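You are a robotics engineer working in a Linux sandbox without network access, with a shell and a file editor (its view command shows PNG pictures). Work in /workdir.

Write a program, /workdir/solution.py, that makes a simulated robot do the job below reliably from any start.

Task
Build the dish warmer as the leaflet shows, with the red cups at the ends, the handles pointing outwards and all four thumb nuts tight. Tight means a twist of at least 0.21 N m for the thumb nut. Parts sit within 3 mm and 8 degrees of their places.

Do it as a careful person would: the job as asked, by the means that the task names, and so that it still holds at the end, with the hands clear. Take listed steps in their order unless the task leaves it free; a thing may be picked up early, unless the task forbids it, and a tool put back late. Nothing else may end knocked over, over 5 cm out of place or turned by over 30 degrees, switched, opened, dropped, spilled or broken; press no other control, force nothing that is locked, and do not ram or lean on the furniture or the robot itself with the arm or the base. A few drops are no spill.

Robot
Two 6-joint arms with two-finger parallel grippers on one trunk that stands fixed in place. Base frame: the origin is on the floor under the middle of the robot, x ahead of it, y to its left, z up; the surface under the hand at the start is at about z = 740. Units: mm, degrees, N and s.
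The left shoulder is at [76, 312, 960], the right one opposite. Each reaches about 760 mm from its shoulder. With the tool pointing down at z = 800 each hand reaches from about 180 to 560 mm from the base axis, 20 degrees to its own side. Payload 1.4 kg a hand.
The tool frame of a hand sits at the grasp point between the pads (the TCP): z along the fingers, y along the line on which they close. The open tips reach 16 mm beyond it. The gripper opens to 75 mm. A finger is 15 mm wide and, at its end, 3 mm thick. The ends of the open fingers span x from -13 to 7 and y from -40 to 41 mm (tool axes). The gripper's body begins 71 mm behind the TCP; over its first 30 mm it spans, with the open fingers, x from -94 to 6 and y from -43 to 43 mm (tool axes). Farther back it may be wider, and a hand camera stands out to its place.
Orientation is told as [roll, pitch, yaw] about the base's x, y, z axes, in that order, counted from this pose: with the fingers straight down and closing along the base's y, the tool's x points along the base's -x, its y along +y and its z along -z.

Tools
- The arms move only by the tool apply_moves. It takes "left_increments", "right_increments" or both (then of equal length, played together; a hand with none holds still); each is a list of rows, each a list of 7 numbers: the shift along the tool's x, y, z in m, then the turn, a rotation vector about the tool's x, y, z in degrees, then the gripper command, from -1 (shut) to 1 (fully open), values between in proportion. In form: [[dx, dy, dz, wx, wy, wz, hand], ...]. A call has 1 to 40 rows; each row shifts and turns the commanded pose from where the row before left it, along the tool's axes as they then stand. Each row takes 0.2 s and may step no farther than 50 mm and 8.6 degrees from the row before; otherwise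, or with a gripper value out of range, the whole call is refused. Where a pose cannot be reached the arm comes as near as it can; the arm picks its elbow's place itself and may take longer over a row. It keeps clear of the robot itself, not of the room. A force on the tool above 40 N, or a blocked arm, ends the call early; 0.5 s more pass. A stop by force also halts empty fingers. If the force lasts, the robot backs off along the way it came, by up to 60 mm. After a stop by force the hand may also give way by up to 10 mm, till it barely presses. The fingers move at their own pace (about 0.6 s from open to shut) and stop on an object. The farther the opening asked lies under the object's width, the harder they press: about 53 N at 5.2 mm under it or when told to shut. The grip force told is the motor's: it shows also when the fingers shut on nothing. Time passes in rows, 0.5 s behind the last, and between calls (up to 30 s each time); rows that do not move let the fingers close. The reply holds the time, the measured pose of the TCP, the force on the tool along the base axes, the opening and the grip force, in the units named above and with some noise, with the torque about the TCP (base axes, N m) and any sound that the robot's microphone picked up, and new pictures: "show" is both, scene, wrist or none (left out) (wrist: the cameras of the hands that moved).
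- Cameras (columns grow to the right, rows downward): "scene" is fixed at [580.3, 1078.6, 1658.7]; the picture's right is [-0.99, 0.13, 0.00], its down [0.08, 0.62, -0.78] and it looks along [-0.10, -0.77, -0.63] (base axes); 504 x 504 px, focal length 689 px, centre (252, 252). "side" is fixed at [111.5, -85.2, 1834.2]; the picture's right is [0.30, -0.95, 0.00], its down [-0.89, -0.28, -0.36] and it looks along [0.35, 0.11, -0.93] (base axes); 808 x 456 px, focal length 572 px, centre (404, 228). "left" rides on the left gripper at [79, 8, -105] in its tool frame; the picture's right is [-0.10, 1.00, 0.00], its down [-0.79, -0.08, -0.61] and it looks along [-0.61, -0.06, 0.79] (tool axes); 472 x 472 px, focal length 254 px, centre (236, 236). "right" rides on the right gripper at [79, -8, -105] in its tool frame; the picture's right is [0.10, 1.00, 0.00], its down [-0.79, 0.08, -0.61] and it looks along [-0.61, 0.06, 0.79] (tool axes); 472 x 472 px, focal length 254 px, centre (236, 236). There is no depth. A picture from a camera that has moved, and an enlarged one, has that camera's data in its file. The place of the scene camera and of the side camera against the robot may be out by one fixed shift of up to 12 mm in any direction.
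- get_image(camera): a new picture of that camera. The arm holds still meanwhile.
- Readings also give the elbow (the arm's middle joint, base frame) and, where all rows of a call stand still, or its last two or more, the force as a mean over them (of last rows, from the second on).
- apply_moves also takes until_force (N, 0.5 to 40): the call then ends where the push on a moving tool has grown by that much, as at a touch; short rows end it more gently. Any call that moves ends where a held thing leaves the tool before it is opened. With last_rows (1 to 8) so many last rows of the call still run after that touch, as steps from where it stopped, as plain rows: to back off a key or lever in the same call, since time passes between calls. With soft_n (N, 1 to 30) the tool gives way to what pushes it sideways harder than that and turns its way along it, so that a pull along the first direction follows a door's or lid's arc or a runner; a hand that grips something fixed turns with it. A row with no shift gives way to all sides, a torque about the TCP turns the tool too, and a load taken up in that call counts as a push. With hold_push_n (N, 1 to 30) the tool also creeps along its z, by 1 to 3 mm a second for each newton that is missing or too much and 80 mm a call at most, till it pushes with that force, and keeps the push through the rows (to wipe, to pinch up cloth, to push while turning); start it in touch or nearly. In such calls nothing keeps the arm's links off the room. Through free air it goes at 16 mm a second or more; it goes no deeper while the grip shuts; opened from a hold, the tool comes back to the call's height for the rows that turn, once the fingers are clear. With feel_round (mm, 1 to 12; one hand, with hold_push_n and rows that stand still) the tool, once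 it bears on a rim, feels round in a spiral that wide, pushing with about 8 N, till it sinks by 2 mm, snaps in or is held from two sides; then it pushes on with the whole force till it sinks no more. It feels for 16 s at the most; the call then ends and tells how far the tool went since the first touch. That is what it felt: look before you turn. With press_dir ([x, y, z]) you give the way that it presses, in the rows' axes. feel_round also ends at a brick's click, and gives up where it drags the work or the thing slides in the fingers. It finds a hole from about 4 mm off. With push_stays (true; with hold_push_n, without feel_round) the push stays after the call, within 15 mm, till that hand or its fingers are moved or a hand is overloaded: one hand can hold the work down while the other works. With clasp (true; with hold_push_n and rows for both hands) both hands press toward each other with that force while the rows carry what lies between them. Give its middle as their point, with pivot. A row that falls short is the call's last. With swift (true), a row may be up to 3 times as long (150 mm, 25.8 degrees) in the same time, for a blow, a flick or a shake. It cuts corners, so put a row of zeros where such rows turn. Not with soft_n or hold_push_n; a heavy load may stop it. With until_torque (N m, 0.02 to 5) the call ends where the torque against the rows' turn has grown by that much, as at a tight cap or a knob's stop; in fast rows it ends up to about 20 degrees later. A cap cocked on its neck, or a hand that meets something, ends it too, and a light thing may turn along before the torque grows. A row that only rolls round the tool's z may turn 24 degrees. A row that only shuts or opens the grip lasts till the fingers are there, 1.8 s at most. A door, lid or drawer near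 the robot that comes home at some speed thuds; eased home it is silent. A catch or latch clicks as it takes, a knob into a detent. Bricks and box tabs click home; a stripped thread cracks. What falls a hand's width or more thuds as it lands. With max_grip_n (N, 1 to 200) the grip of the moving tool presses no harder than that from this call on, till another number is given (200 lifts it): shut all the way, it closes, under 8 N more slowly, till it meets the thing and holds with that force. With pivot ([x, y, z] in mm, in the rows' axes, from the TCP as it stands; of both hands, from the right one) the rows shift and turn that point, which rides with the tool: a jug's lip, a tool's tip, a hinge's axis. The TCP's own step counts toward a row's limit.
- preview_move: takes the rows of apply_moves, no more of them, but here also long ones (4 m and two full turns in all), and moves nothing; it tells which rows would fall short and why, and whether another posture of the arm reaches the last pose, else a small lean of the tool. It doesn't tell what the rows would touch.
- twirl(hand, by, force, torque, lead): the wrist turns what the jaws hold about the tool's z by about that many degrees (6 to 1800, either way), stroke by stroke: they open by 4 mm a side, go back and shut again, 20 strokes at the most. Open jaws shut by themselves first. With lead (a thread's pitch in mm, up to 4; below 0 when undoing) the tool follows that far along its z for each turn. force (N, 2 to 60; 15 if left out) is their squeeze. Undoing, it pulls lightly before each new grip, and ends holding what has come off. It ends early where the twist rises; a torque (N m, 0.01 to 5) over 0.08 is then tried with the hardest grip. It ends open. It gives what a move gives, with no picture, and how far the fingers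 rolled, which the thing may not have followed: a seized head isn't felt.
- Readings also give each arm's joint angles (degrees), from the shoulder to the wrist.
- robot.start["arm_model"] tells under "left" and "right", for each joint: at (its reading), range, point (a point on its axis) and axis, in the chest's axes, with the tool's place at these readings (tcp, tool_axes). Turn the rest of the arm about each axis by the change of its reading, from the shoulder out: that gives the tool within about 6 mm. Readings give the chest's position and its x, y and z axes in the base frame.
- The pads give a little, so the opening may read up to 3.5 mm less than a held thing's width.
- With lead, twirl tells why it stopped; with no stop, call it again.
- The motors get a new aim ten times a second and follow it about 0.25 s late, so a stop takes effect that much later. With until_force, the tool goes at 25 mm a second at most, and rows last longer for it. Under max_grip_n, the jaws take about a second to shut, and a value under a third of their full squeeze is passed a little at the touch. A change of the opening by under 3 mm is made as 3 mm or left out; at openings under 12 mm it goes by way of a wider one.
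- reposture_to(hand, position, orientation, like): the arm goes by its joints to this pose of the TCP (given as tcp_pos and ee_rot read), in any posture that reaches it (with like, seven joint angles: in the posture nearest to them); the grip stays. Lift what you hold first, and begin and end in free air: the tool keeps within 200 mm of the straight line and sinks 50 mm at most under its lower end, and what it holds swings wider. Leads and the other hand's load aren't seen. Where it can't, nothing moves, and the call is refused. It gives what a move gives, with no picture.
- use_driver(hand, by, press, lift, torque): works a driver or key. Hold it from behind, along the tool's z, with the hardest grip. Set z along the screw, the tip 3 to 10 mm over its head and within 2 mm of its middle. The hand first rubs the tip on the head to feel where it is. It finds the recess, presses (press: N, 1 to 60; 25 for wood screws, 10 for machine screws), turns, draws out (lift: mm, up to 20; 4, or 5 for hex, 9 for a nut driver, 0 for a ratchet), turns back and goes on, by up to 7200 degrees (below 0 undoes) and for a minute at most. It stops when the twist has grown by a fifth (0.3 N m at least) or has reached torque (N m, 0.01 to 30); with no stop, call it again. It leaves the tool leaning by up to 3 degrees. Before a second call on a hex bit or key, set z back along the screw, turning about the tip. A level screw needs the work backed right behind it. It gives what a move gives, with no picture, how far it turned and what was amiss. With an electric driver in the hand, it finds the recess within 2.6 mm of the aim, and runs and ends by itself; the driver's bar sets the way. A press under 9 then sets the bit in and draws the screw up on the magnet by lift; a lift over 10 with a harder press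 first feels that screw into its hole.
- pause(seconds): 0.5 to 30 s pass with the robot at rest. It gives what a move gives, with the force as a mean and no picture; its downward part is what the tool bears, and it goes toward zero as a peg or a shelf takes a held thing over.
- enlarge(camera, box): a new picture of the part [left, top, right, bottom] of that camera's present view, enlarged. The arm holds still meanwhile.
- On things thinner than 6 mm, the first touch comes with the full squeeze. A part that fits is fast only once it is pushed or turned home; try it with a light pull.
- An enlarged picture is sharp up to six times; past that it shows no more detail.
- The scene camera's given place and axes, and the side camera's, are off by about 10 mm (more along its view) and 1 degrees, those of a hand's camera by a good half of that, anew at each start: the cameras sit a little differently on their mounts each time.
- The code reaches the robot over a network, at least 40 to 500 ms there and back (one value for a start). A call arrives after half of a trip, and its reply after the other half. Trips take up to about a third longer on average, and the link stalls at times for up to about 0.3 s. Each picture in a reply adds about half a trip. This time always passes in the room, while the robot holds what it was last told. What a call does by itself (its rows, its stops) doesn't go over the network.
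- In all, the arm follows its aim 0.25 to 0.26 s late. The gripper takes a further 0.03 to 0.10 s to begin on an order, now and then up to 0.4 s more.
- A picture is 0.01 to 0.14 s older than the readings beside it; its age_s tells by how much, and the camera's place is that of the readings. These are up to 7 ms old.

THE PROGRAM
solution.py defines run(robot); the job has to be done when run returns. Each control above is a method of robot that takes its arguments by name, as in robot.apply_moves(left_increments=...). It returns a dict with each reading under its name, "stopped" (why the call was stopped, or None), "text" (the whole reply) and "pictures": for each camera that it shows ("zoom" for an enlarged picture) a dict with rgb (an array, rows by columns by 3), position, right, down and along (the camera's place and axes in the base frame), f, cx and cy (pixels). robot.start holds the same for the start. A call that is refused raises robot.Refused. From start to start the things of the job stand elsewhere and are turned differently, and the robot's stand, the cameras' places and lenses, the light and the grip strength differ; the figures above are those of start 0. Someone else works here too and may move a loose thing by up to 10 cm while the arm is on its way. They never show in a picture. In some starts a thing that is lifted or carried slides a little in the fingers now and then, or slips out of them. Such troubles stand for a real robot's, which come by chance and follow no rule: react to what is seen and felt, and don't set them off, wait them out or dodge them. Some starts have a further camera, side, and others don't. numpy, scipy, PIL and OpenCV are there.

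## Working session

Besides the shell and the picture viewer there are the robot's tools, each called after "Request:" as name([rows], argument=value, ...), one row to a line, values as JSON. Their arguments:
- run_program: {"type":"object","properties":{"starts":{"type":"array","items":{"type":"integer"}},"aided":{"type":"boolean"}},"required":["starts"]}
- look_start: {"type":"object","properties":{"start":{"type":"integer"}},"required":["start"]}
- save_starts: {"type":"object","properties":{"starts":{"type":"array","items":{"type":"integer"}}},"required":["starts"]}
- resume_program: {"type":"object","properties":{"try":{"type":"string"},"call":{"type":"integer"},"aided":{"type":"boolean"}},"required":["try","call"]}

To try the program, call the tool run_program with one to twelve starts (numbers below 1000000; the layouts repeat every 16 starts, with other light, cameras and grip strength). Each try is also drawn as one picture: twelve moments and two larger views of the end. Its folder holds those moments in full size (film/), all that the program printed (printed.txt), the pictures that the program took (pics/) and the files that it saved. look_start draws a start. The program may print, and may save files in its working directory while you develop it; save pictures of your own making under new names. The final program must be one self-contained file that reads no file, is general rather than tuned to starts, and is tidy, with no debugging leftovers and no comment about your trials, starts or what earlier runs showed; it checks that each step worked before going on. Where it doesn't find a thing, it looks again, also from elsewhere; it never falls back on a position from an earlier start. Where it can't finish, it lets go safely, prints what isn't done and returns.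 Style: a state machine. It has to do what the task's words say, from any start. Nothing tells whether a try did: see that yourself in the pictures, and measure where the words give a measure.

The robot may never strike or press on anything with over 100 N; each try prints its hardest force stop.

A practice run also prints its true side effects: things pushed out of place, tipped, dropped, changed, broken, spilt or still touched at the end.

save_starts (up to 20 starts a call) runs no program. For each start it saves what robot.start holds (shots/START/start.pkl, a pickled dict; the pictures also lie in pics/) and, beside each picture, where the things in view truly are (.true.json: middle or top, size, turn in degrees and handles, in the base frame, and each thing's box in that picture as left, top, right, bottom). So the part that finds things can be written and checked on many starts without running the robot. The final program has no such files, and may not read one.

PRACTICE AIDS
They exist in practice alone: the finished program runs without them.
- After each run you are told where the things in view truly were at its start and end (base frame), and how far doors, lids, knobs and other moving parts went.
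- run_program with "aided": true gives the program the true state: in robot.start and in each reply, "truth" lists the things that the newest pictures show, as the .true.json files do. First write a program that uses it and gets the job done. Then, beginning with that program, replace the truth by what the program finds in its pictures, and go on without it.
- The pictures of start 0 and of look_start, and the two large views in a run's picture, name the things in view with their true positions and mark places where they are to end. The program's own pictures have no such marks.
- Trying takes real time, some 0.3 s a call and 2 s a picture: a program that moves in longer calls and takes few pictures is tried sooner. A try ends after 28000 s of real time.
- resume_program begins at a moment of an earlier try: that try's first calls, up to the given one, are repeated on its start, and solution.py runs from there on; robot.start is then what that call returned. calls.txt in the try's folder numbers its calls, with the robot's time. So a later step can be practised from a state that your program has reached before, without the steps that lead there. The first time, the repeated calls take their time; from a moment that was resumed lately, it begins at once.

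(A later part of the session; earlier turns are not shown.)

```bash
cd /workdir; cat dev/src/40_arm.py dev/src/45_calib.py dev/src/50_move.py
```

```text
# ---------------------------------------------------------------- the arms

STIFFNESS = np.array([1.4, 1.4, 1.4, 0.7, 0.2, 0.2])    # of the joints, in N m a degree


class Setback(Exception):
    """A step has not gone as it was meant to."""


class Stopped(Setback):
    """The robot has ended a move early."""


class Chain:
    """An arm's kinematics as its motors read them: yaw, three pitches, wrist yaw and roll."""

    def __init__(self, model, chest):
        real = [0, 1, 3, 4, 5, 6]
        self.zero, self.limits = np.array(model["at"])[real], np.array(model["range"])[real]
        self.axes = unit(np.array(model["axis"])[real])
        self.points = np.array(model["point"])[real] + chest
        axes = Rotation.from_matrix(np.array(model["tool_axes"]).T).as_matrix()
        self.tool = pose(np.add(model["tcp"], chest), axes)
        if self.axes[5] @ axes[:, 2] < 0:    # in both arms, the roll counts the way that a nut tightens
            self.axes[5], self.zero[5], self.limits[5] = -self.axes[5], -self.zero[5], -self.limits[5, ::-1]
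        self.wrist = self.points[4] + self.axes[4] * (self.axes[4] @ (self.points[5] - self.points[4]))
        self.stretched = self.inverse(shifted(self.tool, 2000 * X))[2]

    def forward(self, joints):
        out = np.eye(4)
        for k, (axis, point) in enumerate(zip(self.axes, self.points)):
            turn = rot(np.multiply.outer(joints[..., k] - self.zero[k], axis))
            out = out @ pose(point - turn @ point, turn)
        return out @ self.tool

    def inverse(self, tool):
        """Joint angles with the elbow up; it stays a little bent where the pose is out of reach."""
        def about(axis, a, b):
            flat = np.sum(a * b, -1) - np.sum(a * axis, -1) * np.sum(b * axis, -1)
            return np.degrees(np.arctan2(np.sum(np.cross(a, b) * axis, -1), flat))

        def turned(axis, degrees):
            return rot(np.multiply.outer(degrees, axis))

        def flat(v):
            return v - np.multiply.outer(v @ pitch, pitch)

        yaw, pitch, _, _, swivel, roll = self.axes
        foot, shoulder, elbow, cuff = self.points[:4]
        moved = tool @ inv(self.tool)
        wrist = place(moved, self.wrist) - foot
        q1 = about(yaw, self.wrist - foot, wrist)
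        back = turned(yaw, -q1)
        rotation, wrist = back @ moved[..., :3, :3], (back @ wrist[..., None])[..., 0] + foot
        side = np.cross(swivel, roll) @ pitch
        q5 = np.degrees(np.arcsin(np.clip(rotation @ roll @ pitch, -1, 1))
                        - np.arcsin(roll @ pitch)) * np.sign(side)
        total = about(pitch, turned(swivel, q5) @ roll, rotation @ roll)
        rest = turned(swivel, -q5) @ turned(pitch, -total) @ rotation
        q6 = about(roll, swivel, rest @ swivel)
        reach = flat(wrist - turned(pitch, total) @ (self.wrist - cuff) - shoulder)
        upper, lower = flat(elbow - shoulder), flat(cuff - elbow)
        cosine = (np.sum(reach ** 2, -1) - upper @ upper - lower @ lower) / (
            2 * np.linalg.norm(upper) * np.linalg.norm(lower))
        bend = about(pitch, upper, lower)
        q3 = np.sign(bend) * np.degrees(np.arccos(np.clip(cosine, -1, 0.994))) - bend
        q2 = about(pitch, upper + turned(pitch, q3) @ lower, reach)
        return wrap(np.stack([q1, q2, q3, total - q2 - q3, q5, q6], -1) + self.zero)


def read_pose(reply, hand):
    turn = Rotation.from_euler("xyz", reply[hand + "_ee_rot"], degrees=True).as_matrix()
    return pose(reply[hand + "_tcp_pos"], turn @ DOWN)


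def read_camera(picture):
    axes = np.array([picture[name] for name in ("right", "down", "along")]).T
    return pose(picture["position"], Rotation.from_matrix(axes).as_matrix())


def lead(joints, way):
    """How far the command has to lead each joint before it follows this way against its friction."""
    stretch = np.sin(joints[..., 1:2] * RAD) * np.eye(6)[1]
    return ([0, -0.05, -0.2, -0.03, 0, 0] - 0.4 * stretch
            + way * ([0.24, 0.88, 0.9, 0.74, 0.87, 0.8] + 0.92 * stretch))


class Arm:
    """One arm: where it is read to be, where it is told to be, and where it truly is."""

    def __init__(self, hand, start):
        self.hand, self.side = hand, 1 if hand == "left" else -1
        self.chain = Chain(start["arm_model"][hand], np.array(start["chest position"]))
        self.picture = start["pictures"][hand]
        self.given_mount = inv(read_pose(start, hand)) @ read_camera(self.picture)
        self.errors = np.zeros(18)    # joint offsets, then steps of the arm's stand and camera
        self.load, self.burden = None, 0.0    # the thing in the hand, and the weight borne
        self.mishaps = []                     # poses of the tool at which something has failed
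        self.read(start)
        self.command, self.jaws = self.joints, self.opening

    def read(self, reply):
        joints = self.chain.inverse(read_pose(reply, self.hand))
        if self.load:
            self.load.move(self.tool_at(joints) @ inv(self.tool))
        self.joints = joints
        self.posture = list(reply[self.hand + "_joint angles"])
        self.opening = reply[self.hand + "_grip_width"]
        self.twist = reply[self.hand + "_wrist_torque"][2]

    def stand(self, errors):
        foot = pose(self.chain.points[0])
        return nudged(foot, errors[6:12]) @ inv(foot)

    def tool_at(self, joints, errors=None):
        errors = self.errors if errors is None else errors
        return self.stand(errors) @ self.chain.forward(joints + errors[:6])

    def camera_at(self, joints, errors):
        return self.tool_at(joints, errors) @ nudged(self.given_mount, errors[12:])

    @property
    def tool(self):
        return self.tool_at(self.joints)

    @property
    def mount(self):
        return nudged(self.given_mount, self.errors[12:])

    def joints_for(self, tool):
        return self.chain.inverse(inv(self.stand(self.errors)) @ tool) - self.errors[:6]

    def room(self, joints):
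        """Degrees left to a joint's limit, or to a stretched or folded elbow; negative if none."""
        low, high = self.chain.limits.T + [[3, 3, 0, 3, 12, 3], [-3, -3, -36, -3, -12, -3]]
        low[2] = self.chain.stretched + 6 - min(self.errors[2], 0)
        return np.minimum((joints - low) / [1, 1, 3, 1, 1, 1], high - joints).min(-1)

    def sag(self, joints):
        """How far the burden bends the joints at each of these postures."""
        rise = self.chain.forward(joints[..., None, :] + 0.01 * np.eye(6))[..., 2, 3]
        lever = (rise - self.chain.forward(joints)[..., None, 2, 3]) / (0.01 * RAD) / 1000
        return self.burden * lever / STIFFNESS

    def paced(self, path):
        """Postures along a finely given path, as far apart as one row may take them."""
        tools = self.chain.forward(path)
        steps = gap(tools[:-1], tools[1:])
        rows = np.maximum(np.linalg.norm(steps[:, :3], axis=1) / (28 if self.load else 42),
                          np.linalg.norm(steps[:, 3:], axis=1) / 7.5)
        reached = np.r_[0, rows.cumsum()]
        share = np.linspace(0, reached[-1], int(reached[-1]) + 2)[1:]
        return np.column_stack([np.interp(share, reached, joint) for joint in path.T])

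    def commands(self, path):
        """The joint commands that take the arm along a path in spite of its friction."""
        path = np.vstack([self.joints, path])
        steps = np.diff(path, axis=0)
        ways = np.sign(steps) * (abs(steps) > 0.02) * (np.ptp(path, axis=0) > 0.08)
        for k in range(1, len(ways)):
            ways[k] = np.where(ways[k] == 0, ways[k - 1], ways[k])
        self.way = ways[-1]  #dev
        return path + self.sag(path) + lead(path, np.vstack([ways[0], ways]))

    def rows(self, track):
        """Joint commands as the rows of a move."""
        tools = self.chain.forward(track)
        steps = inv(tools[:-1]) @ tools[1:]
        grip = np.full(len(steps), np.clip(self.jaws / 37.5 - 1, -1, 1))
        return np.c_[steps[:, :3, 3] / 1000, rotvec(steps[:, :3, :3]), grip]


class Rig:
    """Sends the arms' moves to the robot and takes the pictures of the hand cameras."""

    def __init__(self, robot):
        self.robot = robot
        self.arms = {hand: Arm(hand, robot.start) for hand in HANDS}

    def call(self, name, **arguments):
        reply = getattr(self.robot, name)(**arguments)
        called(self, name, arguments, reply)  #dev
        for arm in self.arms.values():
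            if arm.hand + "_tcp_pos" in reply:
                arm.read(reply)
            if reply["stopped"] and arm.hand + "_increments" in arguments:
                arm.command = arm.joints
        for arm in self.arms.values():
            if arm.load and arm.opening < 4:
                raise Setback(f"the {arm.load.kind.name} has slipped out of the hand")
        return reply

    def anchor(self, arm):
        """Makes the robot's own command known again; the hand has to be in free air."""
        tool = arm.chain.forward(arm.joints)
        turn = Rotation.from_matrix(tool[:3, :3] @ DOWN).as_euler("xyz", degrees=True)
        arm.command = arm.joints
        self.call("reposture_to", hand=arm.hand, position=tool[:3, 3].tolist(),
                  orientation=turn.tolist(), like=arm.posture)

    def play(self, commands, rest=0, **options):
        """Runs the arms' joint commands together."""
        length = max(len(c) for c in commands.values())
        tracks = {arm: np.vstack([arm.command, c, np.tile(c[-1], (length - len(c) + rest, 1))])
                  for arm, c in commands.items()}
        turn = 25.5 if options.get("swift") else 8.5
        while True:
            rows = {arm: arm.rows(track) for arm, track in tracks.items()}
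            long = np.flatnonzero(np.any([
                (np.linalg.norm(r[:, :3], axis=1) > 0.049) | (np.linalg.norm(r[:, 3:6], axis=1) > turn)
                for r in rows.values()], 0))
            if not len(long):
                break
            tracks = {arm: np.insert(t, long + 1, (t[long] + t[long + 1]) / 2, 0)
                      for arm, t in tracks.items()}
        for first in range(0, len(next(iter(rows.values()))), 40):
            reply = self.call("apply_moves", **options, **{
                arm.hand + "_increments": r[first:first + 40].tolist() for arm, r in rows.items()})
            if reply["stopped"] or "out of reach" in reply["text"]:
                for arm in tracks:
                    arm.command = arm.joints
                raise Stopped(reply["stopped"] or "an arm has fallen short of its way")
        for arm, track in tracks.items():
            arm.command = track[-1]

    def follow(self, paths, free=True, **options):
        """Takes the arms along paths of joint angles; free says that they touch nothing."""
        before = {arm: arm.joints for arm in paths}  #dev
        paths = {arm: path.clip(*(arm.chain.limits + [2, -2]).T) for arm, path in paths.items()}
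        self.play({arm: arm.commands(path) for arm, path in paths.items()}, 2, **options)
        for arm in paths:
            log('   ', arm.hand, len(paths[arm]), 'free' if free else 'touch', 'miss', gap(arm.tool_at(paths[arm][-1]), arm.tool), 'lead', arm.command - arm.joints, 'F', self.last[arm.hand + '_contact_force'], 'w', arm.opening)  #dev
            record(arm, before[arm], paths[arm], free)  #dev
            if free and not close(arm.tool, arm.tool_at(paths[arm][-1]), 18, 4):
                raise Setback("an arm has not got where it was sent")

    def glide(self, goals, pace=14.0, free=True):
        """Takes the tools in step along straight lines, each through its list of poses."""
        paths, tools = {arm: [] for arm in goals}, {arm: arm.tool for arm in goals}
        for stage in zip(*goals.values()):
            steps = np.array([gap(tools[arm], goal) for arm, goal in zip(goals, stage)])
            count = int(max(np.linalg.norm(steps[:, :3], axis=1).max() / pace,
                            np.linalg.norm(steps[:, 3:], axis=1).max() / 5)) + 1
            for arm, step, goal in zip(goals, steps, stage):
                line = nudged(tools[arm], np.outer(np.arange(1, count + 1) / count, step))
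                paths[arm] += list(arm.joints_for(line))
                tools[arm] = goal
        self.follow({arm: np.array(path) for arm, path in paths.items()}, free)

    def home_in(self, goals):
        """Takes the tools to poses close by, making up for what they fall short; says if they got there."""
        more = dict.fromkeys(goals, ORIGIN)
        for allowed in (2.2, 2.7, 3.5, 5):
            self.glide({arm: [shifted(goal, more[arm])] for arm, goal in goals.items()}, 6, free=False)
            misses = {arm: gap(arm.tool, goal)[:3] for arm, goal in goals.items()}
            if all(np.linalg.norm(miss @ arm.tool[:3, :3] * [1, 0.6, 1]) < allowed
                   for arm, miss in misses.items()):
                return True
            more = {arm: np.clip(more[arm] + 0.4 * misses[arm], -6, 6) for arm in goals}
        return False

    def jaws(self, openings, relax=False, squeeze=200):
        """Opens or shuts the hands; relax takes off whatever the arms press with."""
        if relax:
            self.play({arm: arm.joints[None] + lead(arm.joints, 0) for arm in openings})
        for arm, opening in openings.items():
            arm.jaws = opening
        self.play({arm: arm.command[None] for arm in openings}, 1, max_grip_n=squeeze)

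    def look(self, arm, points=None, margin=0.0, box=None):
        """A view of the hand's camera, enlarged round the points or to a box if given."""
        camera = arm.tool @ arm.mount
        if points is not None:
            view = View(arm.picture, camera)
            pixels = view.project(points)
            depth = np.linalg.norm(points - view.eye, axis=1).min()
            half = np.clip(np.ptp(pixels, axis=0).max() / 2 + margin * view.f / depth, 75, 236)
            middle = np.clip((pixels.min(0) + pixels.max(0)) / 2, half, view.size - half)
            box = np.r_[middle - half, middle + half]
        if box is None:
            picture = self.call("get_image", camera=arm.hand)["pictures"][arm.hand]
        else:
            box = [int(round(edge)) for edge in box]
            picture = self.call("enlarge", camera=arm.hand, box=box)["pictures"]["zoom"]
        return View(picture, camera, hand_screens(arm.opening) @ inv(arm.tool))


# ---------------------------------------------------------------- calibration

def whitener(fitted, eye, slack):
    """Turns the error of a fitted pose into standard deviations."""
    return np.linalg.inv(np.linalg.cholesky(blur_of(fitted, eye, slack)))


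class Calibration:
    """Finds the arms' errors from what each camera sees of its fingers and of the base."""

    EXPECTED = np.array([2.0] * 6 + [3, 3, 3, 0.7, 1.2, 0.7] + [7, 6, 8, 0.5, 0.5, 0.5])

    def __init__(self, arms):
        self.arms = arms
        self.fingers, self.sightings = {arm: [] for arm in arms}, {arm: [] for arm in arms}
        self.places = []    # x, y and heading of the base wherever it has stood

    def add_fingers(self, arm, fitted):
        slack = spread(0.1, 0.1, 0.03, 0.03)
        self.fingers[arm].append((fitted.frame, whitener(fitted, arm.given_mount[:3, 3], slack)))

    def add_place(self, frame):
        self.places.append([*frame[:2, 3], heading(frame)])

    def add_sighting(self, arm, view, fitted):
        white = whitener(fitted, view.eye, spread(0.4, 0.4, 0.12, 0.12))
        self.sightings[arm].append((arm.joints, view.camera, fitted.frame, white, len(self.places) - 1))

    @staticmethod
    def frames(places):
        places = np.reshape(places, (-1, 3))
        return shifted(spin(places[:, 2]), np.c_[places[:, :2], np.full(len(places), TABLE)])

    def residuals(self, values):
        out = [np.ravel(values[36:] - np.ravel(self.places)) / 100]
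        for arm, errors in zip(self.arms, values[:36].reshape(2, 18)):
            out.append(errors / self.EXPECTED)
            tool = arm.given_mount @ inv(nudged(arm.given_mount, errors[12:]))
            out += [white @ gap(frame, tool) for frame, white in self.fingers[arm]]
            if self.sightings[arm]:
                joints, camera, frame, white, index = map(np.array, zip(*self.sightings[arm]))
                base = camera @ inv(arm.camera_at(joints, errors)) @ self.frames(values[36:])[index]
                out.append(np.ravel(white @ gap(frame, base)[..., None]))
        return np.concatenate(out)

    def solve(self):
        """Corrects the arms and gives the pose of the base where it now stands."""
        start = np.concatenate([arm.errors for arm in self.arms] + self.places)
        values = least_squares(self.residuals, start, max_nfev=4).x
        values = least_squares(self.residuals, values, loss="soft_l1", f_scale=3, max_nfev=4).x
        for arm, errors in zip(self.arms, values[:36].reshape(2, 18)):
            arm.errors = errors
        self.places = values[36:].reshape(-1, 3).tolist()
        return self.frames(self.places)[-1] if self.places else None


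# ---------------------------------------------------------------- free paths and viewpoints

SKY = 75.0    # no loose part stands higher than this over the table

# What the arms keep clear of: the robot's own stand and shoulders, and the leaflet.
WALLS = np.array([hull(corners((-200, -440, 0), (180, 440, 860))),
                  hull(corners((-200, -400, 0), (125, 400, 1400))), LEAFLET])


def free_path(arm, goal, solids):
    """Postures from here to the goal, raised in the middle as far as it takes."""
    share = np.linspace(0, 1, 31)
    floor = hull(corners((-500, -1000, 0), (1200, 1000, TABLE + SKY - 25)))
    solids = np.concatenate([solids, floor[None]])
    best = None
    for lift in (0, 4, 9, 15, 22, 30, 40):
        bump = lift * np.sin(np.pi * share) ** 0.6
        path = arm.joints + np.outer(share, goal - arm.joints) + np.outer(bump, [0, -1, 0.4, 0, 0, 0])
        tools = arm.tool_at(path)
        room = hand_clearance(tools, max(arm.opening, arm.jaws), solids, 30)
        if arm.load:
            skin = place(tools @ inv(arm.tool), arm.load.skin)
            room = np.minimum(room, clearance(skin, 0, solids, 30).min(-1))
        wanted = np.minimum(30, np.minimum(room[0] + 150 * share, room[-1] + 150 * (1 - share)))
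        spare = (room - wanted).min()
        if best is None or spare > best[0]:
            best = spare, path
        if spare > -2:
            break
    return arm.paced(best[1])


def viewpoints(arm, target, distances, elevations, lowest):
    """Many postures from which the hand's camera has the target in the free part of its view."""
    count = 6000
    azimuth, rise = RANDOM.uniform(0, 360, count), RANDOM.uniform(*elevations, count)
    camera = spin(azimuth) @ spin(-90 - rise, X) @ spin(RANDOM.uniform(-180, 180, count))
    camera = shifted(camera, target)
    camera = camera @ pose(np.outer(-RANDOM.uniform(*distances, count), Z)) @ spin(-22, X)
    tools = camera @ inv(arm.mount)
    joints = arm.joints_for(tools)
    tcp = tools[:, :3, 3]
    good = (arm.room(joints) > 5) & (tools[:, 2, 2] < -0.6) & (tcp[:, 2] > TABLE + lowest)
    good &= tcp[:, 1] * arm.side > -120
    return joints[good][hand_clearance(tools[good], 0, WALLS, 20) > 15]


def varied(postures, count, known):
    """Some of the postures that differ most from one another and from the known ones."""
    chosen = list(known)
    for _ in range(min(count, len(postures))):
        apart = np.linalg.norm((postures[:, None] - chosen) * [1, 1, 1, 1, 1, 0.5], axis=2).min(1)
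        chosen.append(postures[apart.argmax()])
    return sorted(chosen[len(known):], key=lambda joints: joints[5])
```

```bash
cd /workdir; cat dev/src/60_plan.py; cat dev/st.py dev/ed.py dev/build.sh; ls dev runs
```

```text
# ---------------------------------------------------------------- choosing grasps

SPARE = 14.0      # by how much the fingers open wider than the thing they go for
LOOSE = 8.0       # by how much they open to let it go
TOO_RISKY = 0.6


@dataclass
class Grasps:
    """Poses of the tool in the frame of a thing, with their sites, widths and risks of failing."""
    frames: np.ndarray
    sites: np.ndarray
    widths: np.ndarray
    risks: np.ndarray


@lru_cache(maxsize=None)
def grasps_of(kind):
    rows = []
    signs, pitches = (1,) if kind.round else (1, -1), every(15 if kind is BASE else 7.5)
    for (index, site), sign, pitch in itertools.product(enumerate(kind.sites), signs, pitches):
        axis, start = sign * site.axis, X if site.axis[2] else -Z
        turn = rot(pitch * axis) @ np.c_[np.cross(axis, start), axis, start]
        tip = 7.0 if abs(turn[2, 2]) > 0.9 else 4.5
        depths = [d for d in (-2, -0.5, 1, 3, 5, 8, 14, 22) if site.height / 2 - 25 < d < site.height - 4]
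        for depth in depths[-5:] if site.height else [None]:
            point, risk = site.point, 0.0
            if depth is not None:
                point = point - np.sign(turn[2, 2]) * (site.height / 2 - depth) * Z
                risk = np.exp(-(depth + tip) / 2.5)
            off_centre = 0 if kind.weight else np.linalg.norm(point) / 1500
            rows.append((pose(point - (16 - tip) * turn[:, 2], turn), index, site.width, risk + off_centre))
    return Grasps(*map(np.array, zip(*rows)))


def backed_off(tools):
    """Where the hand waits and looks before it goes down to these poses."""
    return shifted(tools, 22 * Z + 45 * unit(Z - tools[..., :3, 2]))


def stage_risk(arm, tools, openings, solids, scale):
    """The risk of running out of reach or of touching something; scale is the likely error."""
    room = arm.room(arm.joints_for(tools))
    risk = np.where(room > 0, 0.1 * np.exp(-np.maximum(room, 0) / 4), np.inf)
    able = np.isfinite(risk)
    if able.any():
        clear = hand_clearance(tools[able], openings[able], solids, 4 * scale)
        risk[able] += np.where(clear > 0, 0.3 * (np.exp(-np.maximum(clear, 0) / scale) - np.exp(-4)), np.inf)
    return risk


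def risks_of(arm, tools, openings, solids, rises, wanted=True):
    """The risk of coming down to each tool pose from these heights, or from backed off."""
    lean = angle(tools[..., :3, 2], -Z)
    risk = np.where(wanted & (lean < 56), 0.04 * (lean / 45) ** 2, np.inf)
    for mishap in arm.mishaps:
        near = np.linalg.norm(tools[..., :3, 3] - mishap[:3, 3], axis=-1) < 30
        risk += 0.2 * near * np.exp(2 * (np.sum(tools[..., :3, :3] * mishap[:3, :3], (-1, -2)) - 3))
    openings = np.broadcast_to(np.minimum(openings, 75), risk.shape)
    for rise in rises:
        live = np.isfinite(risk)
        if live.any():
            raised = backed_off(tools[live]) if rise is None else shifted(tools[live], rise * Z)
            risk[live] += stage_risk(arm, raised, openings[live], solids, 1.5 if rise == 0 else 2.5)
    return risk


def screened(eyes, targets, solids):
    """How far the solids get in the way of the sight from each eye to its target, from 0 to 1."""
    share = np.linspace(0.15, 0.8, 7)
    line = eyes[:, None] + share[:, None] * (targets - eyes)[:, None]
    return np.minimum(-clearance(line, 24 * share, solids, 0).min(-1) / 9, 1)


def sight_risk(arm, tools, solids):
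    """The risk that the hand's camera misses the held thing or what lies under it."""
    cameras = tools @ arm.mount
    foot = tools[:, :3, 3] * [1, 1, 0] + (TABLE + PLATE) * Z
    aside = angle(foot - cameras[:, :3, 3], cameras[:, :3, 2])
    return (0.1 * screened(cameras[:, :3, 3], place(tools, 12 * Z), solids)
            + 0.15 * np.clip((aside - 34) / 10, 0, 1))


def blind_risk(arm, tools, opening, marks):
    """The risk that the hand hides too many of the marks from its own camera."""
    view, local = View(arm.picture, arm.mount), place(inv(tools), marks).reshape(-1, 3)
    seen = view.inside(view.project(local), 10) & ~hidden(local, view.eye, hand_screens(opening))
    return np.maximum(0.25 - seen.reshape(len(tools), -1).mean(1), 0)


def best_of_alike(risk, tools):
    """For each grasp its least risk over the like poses of the thing, and the tool's pose for it."""
    return risk.min(0), tools[risk.argmin(0), np.arange(risk.shape[1])]


def pick_risks(arm, thing, solids, wanted=True):
    grasps = grasps_of(thing.kind)
    tools = thing.kind.alike(thing.frame)[:, None] @ grasps.frames
    around = solids if thing.kind.round else np.concatenate([solids, thing.solids])
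    risk = risks_of(arm, tools, grasps.widths + SPARE, around, (0, 9, 24, None), wanted)
    risk = np.maximum(risk, risks_of(arm, tools, grasps.widths, solids, (0,), np.isfinite(risk)))
    live = np.isfinite(risk)
    if live.any():
        eyes = place(backed_off(tools[live]), arm.mount[:3, 3])
        risk[live] += 0.15 * screened(eyes, thing.frame[:3, 3], solids)
    return best_of_alike(risk + grasps.risks, tools)


def put_risks(arm, kind, frame, entry, solids, wanted=True, marks=None):
    grasps = grasps_of(kind)
    tools = kind.alike(frame)[:, None] @ grasps.frames
    rises = sorted({0, 9, max(9, entry / 2), entry + 25})
    risk = risks_of(arm, tools, grasps.widths + LOOSE, solids, rises, wanted)
    live = np.isfinite(risk)
    if live.any():
        hovering = shifted(tools[live], entry * Z)
        risk[live] += sight_risk(arm, hovering, solids)
        if marks is not None:
            risk[live] += blind_risk(arm, hovering, kind.sites[0].width, marks)
    return best_of_alike(risk, tools)


def seat_risks(arm, seat, base, solids):
    frame = shifted(base.frame @ seat.frame, seat.drop * Z)
    rim = BASE.shape.edges[:, :3][BASE.shape.edges[:, 12] > 0][::4]
    marks = place(base.frame, rim[np.linalg.norm((rim - seat.frame[:3, 3])[:, :2], axis=1) < 130])
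    return put_risks(arm, seat.kind, frame, seat.entry - seat.drop, solids, marks=marks)


@dataclass
class Plan:
    """One hand takes a thing and puts it in its seat, or down where it is better to take."""
    risk: float
    arm: Arm
    thing: Thing
    width: float
    pick: np.ndarray
    put: np.ndarray
    rest: np.ndarray = None    # where the thing is set down, if it does not go to its seat


def join(arm, thing, picks, puts, more, rest=None):
    risk = picks[0] + puts[0]
    k = risk.argmin()
    return Plan(risk[k] + more, arm, thing, grasps_of(thing.kind).widths[k], picks[1][k], puts[1][k], rest)


def free_spots(kind, solids, near):
    """Some places on the bare table to set a thing down, the handiest first."""
    spots = np.array([(x, y, TABLE) for x in range(255, 481, 15) for y in range(-390, 391, 15)], float)
    size = np.hypot(*np.ptp(kind.shape.skin, axis=0)[:2]) / 2 if kind is HANDLE else 28
    room = clearance(spots + 4 * Z, size, solids, 60, -np.inf)
    cost = np.where(room > 12, np.linalg.norm(spots - near, axis=1) - 3 * room - spots[:, 0], np.inf)
    chosen = []
    while np.isfinite(cost.min()) and len(chosen) < 5:
        chosen.append(spots[cost.argmin()])
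        cost[np.linalg.norm(spots - chosen[-1], axis=1) < 70] = np.inf
    return chosen


def stagings(kind, solids, near):
    """Poses in which a thing may be set down on the table."""
    spots = free_spots(kind, solids, near)
    for tilt, spot in itertools.product(kind.stands, spots):
        for turn in [0] if kind.round and not tilt else every(45):
            yield kind.on_table(shifted(spin(turn) @ spin(tilt, X), spot))


def plan_part(arms, things, seat, base, solids_without, detour):
    """The safest way to get one of the things into the seat, or its first step if it takes up to three."""
    solids = solids_without(things[0] if len(things) == 1 else None)
    puts = {arm: seat_risks(arm, seat, base, solids) for arm in arms}
    picks = {(arm, thing): pick_risks(arm, thing, solids_without(thing))
             for arm in arms for thing in things}
    best = min((join(arm, thing, pick, puts[arm], max(0, 0.7 - thing.merit))
                for (arm, thing), pick in picks.items()), key=lambda plan: plan.risk)
    if best.risk < 0.2 + detour:
        return best
    onward = {arm: puts[arm][0] for arm in arms}    # the risk that is left for each grasp
    for good_enough in (0.45, 0.9):
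        ahead = dict(onward)
        for frame in stagings(seat.kind, solids, place(base.frame, seat.frame[:3, 3] * [1, 1, 0])):
            staged = Thing(seat.kind, seat.kind.righted(frame))
            later = detour + min(
                (pick_risks(arm, staged, solids, np.isfinite(ahead[arm]))[0] + ahead[arm]).min()
                for arm in arms) / 2
            for arm in arms if later < best.risk else ():
                down = put_risks(arm, seat.kind, frame, 0, solids)
                onward[arm] = np.minimum(onward[arm], down[0] + later)
                best = min([best] + [join(arm, thing, picks[arm, thing], down, later, frame)
                                     for thing in things], key=lambda plan: plan.risk)
            if best.risk < good_enough:
                return best
        if best.risk < 0.9:
            break
    return best


def plan_aside(arms, thing, solids, taken):
    """The safest way to set a thing down clear of the solids that are to take its place."""
    picks = {arm: pick_risks(arm, thing, solids) for arm in arms}
    solids = np.concatenate([solids, taken])
    plans = [join(arm, thing, picks[arm], put_risks(arm, thing.kind, frame, 0, solids), 0.002 * k, frame)
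             for k, frame in enumerate(stagings(thing.kind, solids, thing.frame[:3, 3])) for arm in arms]
    return min(plans, key=lambda plan: plan.risk)


def plan_down(arm, solids):
    """The safest way to set down what the hand holds, as it holds it."""
    kind, grasp = arm.load.kind, inv(arm.load.frame) @ arm.tool
    frames = np.concatenate([kind.alike(frame) for frame in stagings(kind, solids, arm.tool[:3, 3])])
    risk = risks_of(arm, frames @ grasp, arm.opening + LOOSE, solids, (3, 25))
    best = (risk + angle(frames[:, :3, 2], Z) / 1000).argmin()
    return Plan(risk[best], arm, arm.load, arm.opening, arm.tool, frames[best] @ grasp, frames[best])


def arc_over(arm, nut, press=0.0):
    """Postures a degree apart in which the hand holds a nut from above, in the way that it tightens."""
    joints = arm.joints_for(pose(nut + (13.5 - press) * Z, rot(np.outer(every(1), Z)) @ DOWN))
    joints = joints[np.argsort(joints[:, 5])]
    return max(np.split(joints, np.flatnonzero(arm.room(joints) <= 0)), key=len)[1:]


def underside(thing):
    """Points all over the bottom of the box round a thing, in its frame."""
    low, high = thing.kind.shape.skin.min(0), thing.kind.shape.skin.max(0)
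    return np.array([(x, y, low[2]) for x in np.linspace(low[0], high[0], 23)
                     for y in np.linspace(low[1], high[1], 9)])


def between(start, end, count):
    return nudged(start, np.outer(np.linspace(0, 1, count), gap(start, end)))


def plan_hold(arms, thing, route, solids):
    """The least risk with which one hand or both take a thing along a route, and their grasps."""
    grasps, risks = grasps_of(thing.kind), []
    for arm in arms:
        risk = risks_of(arm, thing.frame @ grasps.frames, grasps.widths + SPARE,
                        np.concatenate([solids, thing.solids]), (0, 9, 24, None)) + grasps.risks
        later = risks_of(arm, route[:, None] @ grasps.frames, grasps.widths + LOOSE, solids, (0,),
                         np.isfinite(risk))
        last = risks_of(arm, route[-1] @ grasps.frames, grasps.widths + LOOSE, solids, (45,),
                        np.isfinite(risk))
        risks.append(risk + later.max(0) + last / 2)
    if len(arms) == 1:
        return risks[0].min(), {arms[0]: grasps.frames[risks[0].argmin()]}
    best = np.inf, None
    for sites in itertools.permutations(range(len(thing.kind.sites)), 2):
        a, b = (thing.kind.sites[k].point[:2] for k in sites)
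        if np.linalg.norm(a - b) > 200:
            lopsided = abs(a[0] * b[1] - a[1] * b[0]) / np.linalg.norm(a - b) * thing.kind.weight / 1000
            chosen = [np.where(grasps.sites == k, risk, np.inf) for k, risk in zip(sites, risks)]
            risk = sum(r.min() for r in chosen) + 3 * lopsided
            if risk < best[0]:
                frames = [grasps.frames[r.argmin()] for r in chosen]
                if hands_apart(route @ frames[0], route @ frames[1]):
                    best = risk, dict(zip(arms, frames))
    return best


def hands_apart(left, right):
    """Whether the hands keep clear of each other and the arms stay uncrossed."""
    balls = hand_balls()[:24]
    apart = np.linalg.norm(place(left, balls[:, :3])[:, None] - place(right, balls[:, :3])[:, :, None], axis=-1)
    return (apart - balls[:, 3] - balls[:, 3:4]).min() > 30 and (left - right)[:, 1, 3].min() > 0


def plan_shift(arms, thing, goals, solids):
    """A route to one of the goals, or part of the way there; two hands carry the thing, one drags it."""
    points, best = underside(thing), (np.inf, None, None)

    def room(frames):
        return clearance(place(frames, points), 0, solids, 40, -np.inf).min(-1)

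    goals, costs = map(np.array, zip(*goals))
    costs = costs + 0.5 * np.exp(-room(shifted(goals, 4 * Z)) / 10)
    sides = np.sign(np.array([gap(thing.frame, goal)[5] for goal in goals]))
    for share in (1, 0.6, 0.35):
        for goal in [goals[np.where(sides == side, costs, np.inf).argmin()] for side in set(sides)]:
            goal = nudged(thing.frame, share * gap(thing.frame, goal))
            for height in (8, 40, 75) if len(arms) > 1 else (3,):
                route = shifted(between(thing.frame, goal, 9), height * Z)
                needed = min(8, room(route[:1])[0] - 1)
                if room(shifted(route, -4 * Z)).min() > needed - 4 and room(shifted(goal[None], 4 * Z)) > 4:
                    route = np.concatenate([route, goal[None]])
                    risk, holds = plan_hold(arms, thing, route, solids)
                    best = min(best, (risk + height / 400, holds, route), key=lambda plan: plan[0])
                    break
        if best[0] < 2 * TOO_RISKY:
            break
    return best
"""load a state pickle with the current dev build: exec(open('/workdir/dev/st.py').read()); job=state('036_start39',64)"""
import os,sys
os.environ.setdefault('OMP_NUM_THREADS','1')
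os.makedirs('/tmp/scratch',exist_ok=True); os.chdir('/tmp/scratch')
import glob
_src=''.join(open(f).read() for f in sorted(glob.glob('/workdir/dev/src/*.py')))
_src='\n'.join(l for l in _src.split('\n') if not l.endswith('#final'))+open('/workdir/dev/devlog.py').read()
open('/tmp/scratch/sol.py','w').write(_src)
exec(compile(_src,'/tmp/scratch/sol.py','exec'))
class Rb:
    class Refused(Exception): pass
DEV['robot']=Rb
def state(run,n):
    return mend(U(open('/workdir/runs/%s/state%04d.pkl'%(run,n),'rb')).load()[0])
def listing(job):
    print('base',job.base.frame[:3,3].round(),round(heading(job.base.frame)))
    for t in job.loose: print(' ',t.kind.name,round(t.merit,2),t.frame[:3,3].round(),'tilt',round(angle(t.frame[:3,2],Z)),'head',round(heading(t.frame)), t.frame[:3,2].round(2))
def topview(job,name='/tmp/v.png',extra=()):
    im=np.full((760,1500,3),255,np.uint8)
    def px(p): return np.c_[750-p[:,1],900-p[:,0]].astype(np.int32)
    for t,c in [(t,(90,90,90)) for t in [job.base,*job.seated(),*job.loose]]+[(t,(0,0,255)) for t in extra]:
        sk=t.skin; n=0
        for s in t.solids:
            d=(np.c_[sk,np.ones(len(sk))]@s.T).max(1); p=sk[d<0.01]
            if len(p)>2: cv2.polylines(im,[cv2.convexHull(px(p))],True,c,1)
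    for x in range(200,900,100): cv2.putText(im,str(x),(0,900-x),0,.4,(0,0,0))
    for y in range(-700,701,100): cv2.putText(im,str(y),(750-y,750),0,.4,(0,0,0))
    cv2.imwrite(name,im)
def sub(f,a,b,n=1):
    f='/workdir/dev/src/'+f if '/' not in f else f
    s=open(f).read(); assert a in s,(f,a[:80]); assert n==0 or s.count(a)==n,(f,a[:80],s.count(a)); open(f,'w').write(s.replace(a,b))
def cut(f,a,b,new):
    """replace from marker a up to (not including) marker b"""
    f='/workdir/dev/src/'+f if '/' not in f else f
    s=open(f).read(); assert s.count(a)==1,(f,a,s.count(a)); i=s.index(a); j=s.index(b,i+len(a)) if b else len(s); open(f,'w').write(s[:i]+new+s[j:])
#!/bin/bash
# build.sh [stop] : dev build (with logging); build.sh final : the tidy program
cd /workdir
if [ "$1" = final ]; then cat dev/src/*.py | grep -v '#dev$' | sed 's/  #final$//' > solution.py
else (cat dev/src/*.py | grep -v '#final$'; cat dev/devlog.py; echo "DEV['stop'] = ${1:-99}"; [ -n "$2" ] && cat $2) > solution.py; fi
python3 -m py_compile solution.py && wc -l solution.py
dev:
build.sh
data.py
devlog.py
dims.py
dry.py
ed.py
exp_head.py
fing.py
fing2.py
geo.py
kin0.py
kinds.py
l.sh
lib0.py
load.py
moves.py
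p.sh
resume.txt
show.py
src
st.py
stat.py
t_board.py
t_body.py
t_body2.py
t_body3.py
t_body4.py
t_find.py
t_nut.py
t_plan.py
t_sv.py
util.py
x1.py
x2.py
x3.py
x4.py
x5.py
x6.py
x7.py
zoom.py

runs:
002_start0
003_start0
003_start17
003_start34
003_start51
004_start0
004_start12
004_start3
004_start9
005_start0
005_start3
006_start0
006_start3
007_start3
008_start3
009_start3
010_start17
010_start18
010_start19
010_start20
010_start21
010_start22
010_start23
010_start24
010_start25
010_start26
010_start27
010_start28
011_start17
011_start21
012_start21
013_start21
014_start0
015_start21
016_start21
017_start21
018_start21
019_start21
020_start21
021_start21
022_start21
023_start21
024_start0
024_start17
024_start21
025_start21
026_start21
027_start13
027_start14
028_start14
028_start15
029_start15
030_start15
031_start15
031_start19
032_start19
033_start19
034_start19
035_start19
036_start37
036_start38
036_start39
036_start40
036_start42
036_start43
037_start64
037_start65
037_start66
037_start68
037_start70
037_start72
037_start73
037_start76
038_start80
038_start81
038_start87
038_start88
038_start89
038_start92
```

```bash
cd /workdir; sed -n 372,400p dev/src/70_job.py; cat dev/devlog.py; for r in 80 81 87 88 89 92; do echo == $r; grep -nE "SETBACK|CRASH" runs/038_start$r/log.txt | cut -c1-150; done
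```

```text
    def set_down(self):
        arm, thing = self.plan.arm, self.plan.arm.load
        self.travel(arm, shifted(self.plan.put, 25 * Z))
        seen = thing.track(self.rig.look(arm, thing.skin, 15), self.screens(), SLIP, SLID)
        self.carry(shifted(thing.kind.nearest(self.plan.rest, thing.frame), np.outer([8, -3], Z)), 5)
        self.let_go(45)
        thing.frame = thing.kind.righted(thing.frame)
        self.settle(thing)
        self.loose.append(thing)
        self.relays += 1
        if not seen:
            self.lose(thing)
        if self.relays > PATIENCE:
            raise Setback(f"the {thing.kind.name} gets no nearer to its seat")
        return State.CHOOSE

    # ---- moving the base and the grid with both hands

    def haul(self, thing, goals):
        plans = [plan_shift(self.arms, thing, goals, self.solids(thing))]
        if thing.kind is GRID and plans[0][0] > TOO_RISKY:
            plans += [plan_shift([arm], thing, goals, self.solids(thing)) for arm in self.arms]
        risk, grasps, route = min(plans, key=lambda plan: plan[0] + TOO_RISKY * (plan is not plans[0]))
        if not np.isfinite(risk):
            self.lose(thing)
            raise Setback(f"the {thing.kind.name} cannot be moved")
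        log('  haul', thing.kind.name, len(grasps), risk, route[-1][:3, 3], heading(route[-1]), 'height', route[0][2, 3] - thing.frame[2, 3])  #dev
        if DEV.get('dry'): thing.frame = route[-1]; return  #dev
        self.take(thing, {arm: thing.frame @ grasp for arm, grasp in grasps.items()}, thing.kind.sites[0].width)

# ---- dev only: logging, pictures, checkpoints
import pickle, time, sys, os, types
np.set_printoptions(precision=2, suppress=True, linewidth=250)
LOG = open('log.txt', 'w', buffering=1); SHOTS = open('shots.pkl', 'wb'); TEXT = open('text.txt', 'w', buffering=1); DEV = dict(calls=0, shots=0, time=0)
def log(*a): print(*['%.2f' % x if isinstance(x, float) else x for x in a], file=LOG)
def keep(view, **k):
    return dict(rgb=cv2.imencode('.png', view.rgb)[1], f=view.f, cx=view.centre[0] + .5, cy=view.centre[1] + .5, camera=view.camera, screens=view.screens, **k)
def shot(view, kind=None, frame=None, screens=NOTHING, tag=''):
    pickle.dump(keep(view, kind=kind and kind.name, frame=frame, more=screens.astype(np.float32), tag=tag, call=DEV['calls']), SHOTS); SHOTS.flush(); DEV['shots'] += 1
    return '#%d' % (DEV['shots'] - 1)
def called(rig, name, arguments, reply):
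    DEV['calls'] += 1; DEV['time'] = reply.get('time', DEV['time'])
    if 'left_tcp_pos' in reply: rig.last = {k: v for k, v in reply.items() if k not in ('pictures', 'truth')}
    rest = [l for l in reply['text'].split('\n') if not l.startswith(('left_', 'right_', 'chest', 'time'))]
    if name not in ('enlarge', 'get_image'): TEXT.write('%d %s %s\n' % (DEV['calls'], name, rest))
    if name == 'twirl' or reply.get('stopped'): log('    !!', name, reply.get('stopped'), '|', ' '.join(l for l in reply['text'].split('\n') if not l.startswith(('left_', 'right_', 'chest', 'time')))[:400])
    for k in reply:
        if 'sound' in k or 'heard' in k: log('    !! sound', k, reply[k])
ALLKINDS = lambda: [BASE] + PARTS + BOARDS
class P(pickle.Pickler):
    def persistent_id(self, o):
        if isinstance(o, Kind): return 'K%d' % ALLKINDS().index(o)
        if isinstance(o, type) and globals().get(o.__name__) is o and o.__module__ == __name__: return 'C' + o.__name__
        if o is DEV.get('robot'): return 'R'
        if o is DEV['robot'].Refused: return 'X'
        if isinstance(o, State): return 'S' + o.name
    def reducer_override(self, o):
        if not isinstance(o, type) and type(o).__module__ == __name__ and hasattr(o, '__dict__') and not callable(o):
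            return object.__new__, (type(o),), {k: v for k, v in o.__dict__.items() if k not in ('views',)}
        return NotImplemented
class U(pickle.Unpickler):
    def persistent_load(self, p):
        return ALLKINDS()[int(p[1:])] if p[0] == 'K' else globals()[p[1:]] if p[0] == 'C' else State[p[1:]] if p[0] == 'S' else DEV['robot'].Refused if p == 'X' else DEV['robot']
def checkpoint(job, state):
    DEV['robot'] = job.rig.robot
    log('==', state.name, 'call', DEV['calls'], 't', DEV['time'], 'cpu', time.process_time())
    if state.name in ('CHOOSE', 'FIT', 'TIGHTEN', 'SURVEY'):
        with open('state%04d.pkl' % DEV['calls'], 'wb') as f: P(f).dump((job, state, DEV['calls']))
def resumed(robot):
    DEV['robot'] = robot
    if robot.start.get('time', 0) > 0.5:
        job, state, DEV['calls'] = U(open(open('/workdir/dev/resume.txt').read().strip(), 'rb')).load()
        mend(job)
        for a in job.arms: a.posture = list(robot.start[a.hand + '_joint angles']) if a.hand + '_joint angles' in robot.start else getattr(a, 'posture', None)
        return job, state
    return Job(robot), State.CALIBRATE
MOVES = open('moves.pkl', 'wb')
def record(arm, before, path, free):
    pickle.dump(dict(hand=arm.hand, before=before, path=path, free=free, way=arm.way, command=arm.command, joints=arm.joints, sag=arm.sag(arm.joints), call=DEV['calls']), MOVES); MOVES.flush()
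def mend(job):
    for a in job.arms: a.__dict__.setdefault('mishaps', [])
    for k in ('lost', 'origin'): job.__dict__.setdefault(k, None)
    job.__dict__.setdefault('onward', State.CHOOSE); job.__dict__.setdefault('relays', 0)
    for a in job.arms:
        c = a.chain
        if c.axes[5] @ c.tool[:3, 2] < 0:
            c.axes[5] *= -1; c.zero[5] *= -1
            for n in ('joints', 'command', 'errors'): v = getattr(a, n).copy(); v[5] *= -1; setattr(a, n, v)
        c.stretched = c.inverse(shifted(c.tool, 2000 * X))[2]
    job.troubles = Setback, DEV['robot'].Refused
    fresh = seats(); job.todo = fresh[len(fresh) - len(job.todo):]; job.filled = fresh[:len(job.filled)]
    return job
== 80
717:SETBACK the base is not where it was
1164:SETBACK the thumb nut does not sit right
1441:SETBACK the thumb nut does not get tight
== 81
610:SETBACK the base is not where it was
768:SETBACK the grid does not sit right
807:SETBACK no grid is in sight
845:SETBACK no grid is in sight
883:SETBACK no grid is in sight
921:SETBACK no grid is in sight
959:SETBACK no grid is in sight
997:SETBACK no grid is in sight
1035:SETBACK no grid is in sight
1073:SETBACK no grid is in sight
== 87
167:SETBACK the blue cup has slipped out of the hand
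910:SETBACK the thumb nut has slipped out of the hand
1253:SETBACK the thumb nut does not go into its seat
1270:SETBACK the fingers have missed the thumb nut
1283:SETBACK the thumb nut cannot be reached
== 88
434:SETBACK the snuffer is not where it was
465:SETBACK an arm has fallen short of its way
779:SETBACK the grid does not sit right
818:SETBACK no grid is in sight
856:SETBACK no grid is in sight
894:SETBACK no grid is in sight
932:SETBACK no grid is in sight
970:SETBACK no grid is in sight
1008:SETBACK no grid is in sight
1046:SETBACK no grid is in sight
1178:SETBACK the base is not where it was
1453:SETBACK the base is not where it was
1472:SETBACK the fingers have missed the thumb nut
1625:SETBACK the thumb nut does not sit right
== 89
620:SETBACK the fingers do not get down round the pillar
1077:SETBACK the thumb nut does not sit right
1100:SETBACK an arm has not got where it was sent
1514:SETBACK an arm has fallen short of its way
== 92
391:SETBACK stopped in row 8 (left hand): the force on the tool passed its limit at 40 N (the readings are from after the stop); the commanded pose is
400:SETBACK an arm has not got where it was sent
403:SETBACK stopped in row 2 (left hand): the force on the tool passed its limit at 40 N (the readings are from after the stop); the commanded pose is
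412:SETBACK an arm has not got where it was sent
422:SETBACK stopped in row 8 (left hand): the force on the tool passed its limit at 40 N (the readings are from after the stop); the commanded pose is
435:SETBACK the tea light cannot be reached
451:SETBACK stopped in row 8 (left hand): the force on the tool passed its limit at 40 N (the readings are from after the stop); the commanded pose is
460:SETBACK stopped in row 7 (left hand): the force on the tool passed its limit at 40 N (the readings are from after the stop); the commanded pose is
716:SETBACK stopped in row 9 (left hand): the force on the tool passed its limit at 42 N (the readings are from after the stop); the commanded pose is
975:SETBACK the handle does not sit right
1012:SETBACK no handle is in sight
1050:SETBACK no handle is in sight
1088:SETBACK no handle is in sight
1126:SETBACK no handle is in sight
1475:SETBACK the thumb nut does not get tight
1549:SETBACK the base is not where it was
1723:SETBACK the fingers do not get down round the thumb nut
```

```bash
cd /workdir; sed -n 590,640p runs/038_start81/log.txt | cut -c1-220
```

```text
    track pillar sup 0.80 seen 0.61 [ 0.48 -0.6  -0.74 -0.05  0.43 -0.55] #165
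    in hand [-15.99  -0.22  28.57] [-0.7  -0.01  0.71]
== FIT call 351 t 582.40 cpu 42.89
    left 23 free miss [ 0.68  0.62 -2.74  0.73 -0.53  0.11] lead [ 0.18  1.19 -1.16  0.76 -1.78 -0.66] F [-7.4, 6.7, -1.0] w 17.30
    track pillar sup 0.90 seen 0.58 [ 0.15  0.12 -0.02  0.28 -0.32 -0.  ] #166
    in hand [-16.02  -0.23  28.54] [-0.7  -0.01  0.71]
    track base sup 0.66 seen 0.07 [-0.72  3.08  0.46 -0.02  0.03  0.19] #167
    offset [  2.54   1.17 111.52] tilt 179.11
    lowest 2
    left 2 free miss [ 0.06  1.16 -1.38  0.24 -0.65 -0.29] lead [-0.24  1.36  0.5  -0.7  -1.48  0.35] F [-0.2, -0.2, 1.8] w 17.30
    track pillar sup 0.97 seen 0.57 [ 0.25  0.11  0.26  0.15 -0.47  0.02] #168
    in hand [-16.06  -0.32  28.35] [-0.71 -0.02  0.71]
    track base sup 0.87 seen 0.01 [ 1.33  2.13  0.65  0.1  -0.12  0.32] #169
    track base sup 0.74 seen 0.05 [ 1.8   1.45  0.04 -0.    0.   -0.  ] #170
    offset [-0.8  -0.62 95.93] tilt 178.82
    left 7 touch miss [-1.29 -0.79  0.45  0.23 -0.53 -0.47] lead [-0.51  1.26  1.07 -1.17 -1.38  0.48] F [-0.6, -1.3, 2.8] w 17.30
    track pillar sup 0.96 seen 0.57 [ 0.08  0.07  0.16  0.07 -0.05  0.  ] #171
    in hand [-16.07  -0.33  28.28] [-0.71 -0.02  0.71]
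    track base sup 0.76 seen 0.01 [ 0.77  1.5   0.23  0.14 -0.07  0.16] #172
    track base sup 0.78 seen 0.04 [ 0.74  1.02  0.15  0.   -0.04  0.01] #173
SETBACK the base is not where it was
== RECOVER call 359 t 593.00 cpu 43.44
    left 6 touch miss [-3.06 -1.57 -0.79  0.1   0.04 -0.59] lead [-0.64 -2.15 -0.81  0.38 -0.05  0.52] F [0.4, -0.4, -3.3] w 17.30
== CHOOSE call 362 t 597.30 cpu 43.45
== SEARCH call 362 t 597.30 cpu 43.46
    left 8 free miss [ 1.01  1.68  0.65  0.13  0.09 -0.  ] lead [ 0.58 -0.93  0.82 -1.04  0.96  0.46] F [2.9, -3.1, 2.7] w 17.30
  searched base []
    left 9 free miss [-0.91 -0.1  -3.54  0.75  0.41 -0.22] lead [-0.5   0.59  0.6  -0.58 -1.67  0.91] F [0.1, -1.3, 1.9] w 17.30
  searched base [(np.float64(0.69), array([341.,   6., 740.]), 0)]
== CHOOSE call 366 t 604.90 cpu 46.89
== SET_DOWN call 366 t 604.90 cpu 46.92
    left 22 free miss [-0.81  3.09 -1.98  0.41  0.48  0.15] lead [ 0.5   0.96 -0.94 -1.43  0.65  0.55] F [-6.7, 2.1, 1.0] w 17.30
    track pillar sup 0.87 seen 0.58 [ 0.1  -0.14  0.02 -0.08 -0.    0.21] #176
    left 7 touch miss [ 0.3   1.31  2.07 -0.01 -0.26  0.19] lead [ 0.39  1.73  0.25 -0.54 -0.94  0.04] F [0.6, 1.2, 3.2] w 17.30
    left 4 free miss [ 1.31 -0.04  2.06  0.01 -0.14  0.14] lead [ 0.02 -1.69 -0.84  0.53 -0.09  0.14] F [-1.4, 0.1, -3.4] w 27.50
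== CHOOSE call 372 t 619.10 cpu 47.02
  plan pillar right 0.13 direct [480.  61. 750.] lean 45/45 put [ 309. -149.  798.]
== PICK call 372 t 619.10 cpu 47.46
    left 15 free miss [-0.53 -1.18  0.67  0.12 -0.17 -0.31] lead [-0.45 -0.55  0.45  0.74  0.85 -0.89] F [4.7, 1.2, 2.4] w 27.50
    right 15 free miss [-3.45  1.07 -1.79 -0.52  0.15  0.18] lead [-0.17  1.32 -1.48 -0.85 -1.31 -0.86] F [-7.9, -4.6, 1.3] w 34.30
    track pillar sup 0.74 seen 1.00 [ 1.25  1.39  0.46  0.45 -0.    0.61] #177
    right 5 free miss [-0.6  -3.43 -1.16 -0.4   0.58 -0.21] lead [ 0.51  1.22  0.75 -1.54 -0.    0.9 ] F [-0.3, -1.7, 3.1] w 34.30
    right 2 touch miss [ 1.4  -1.69  1.87 -0.02  0.07 -0.3 ] lead [ 0.47  1.48  0.77 -1.07 -0.01  0.72] F [1.0, -1.5, 2.3] w 34.30
    right 1 touch miss [ 1.47 -2.4   1.08 -0.12  0.14 -0.23] lead [ 0.54  1.35  0.91 -1.29  0.01  0.1 ] F [-3.3, -2.9, 3.5] w 34.30
    gripped [17.7] 20
    right 6 free miss [ 0.01  1.37 -0.14 -0.33 -0.42  0.27] lead [-0.5  -2.02  0.94  0.58 -1.31 -0.51] F [8.0, 5.2, -3.1] w 17.70
    track pillar sup 0.85 seen 0.76 [ 1.04  1.81 -0.35  0.44  0.   -0.1 ] #178
    in hand [-5.6   0.06 17.74] [ 0.71 -0.   -0.7 ]
== FIT call 381 t 636.90 cpu 47.76
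    right 24 free miss [-0.73  0.81 -2.87 -0.38 -0.09  0.43] lead [-0.58  0.8  -1.24  1.2  -1.26  0.74] F [-6.0, 2.1, 0.0] w 17.70
    track pillar sup 0.82 seen 0.78 [-0.1   0.02  0.55  0.29  0.21  0.02] #179
```

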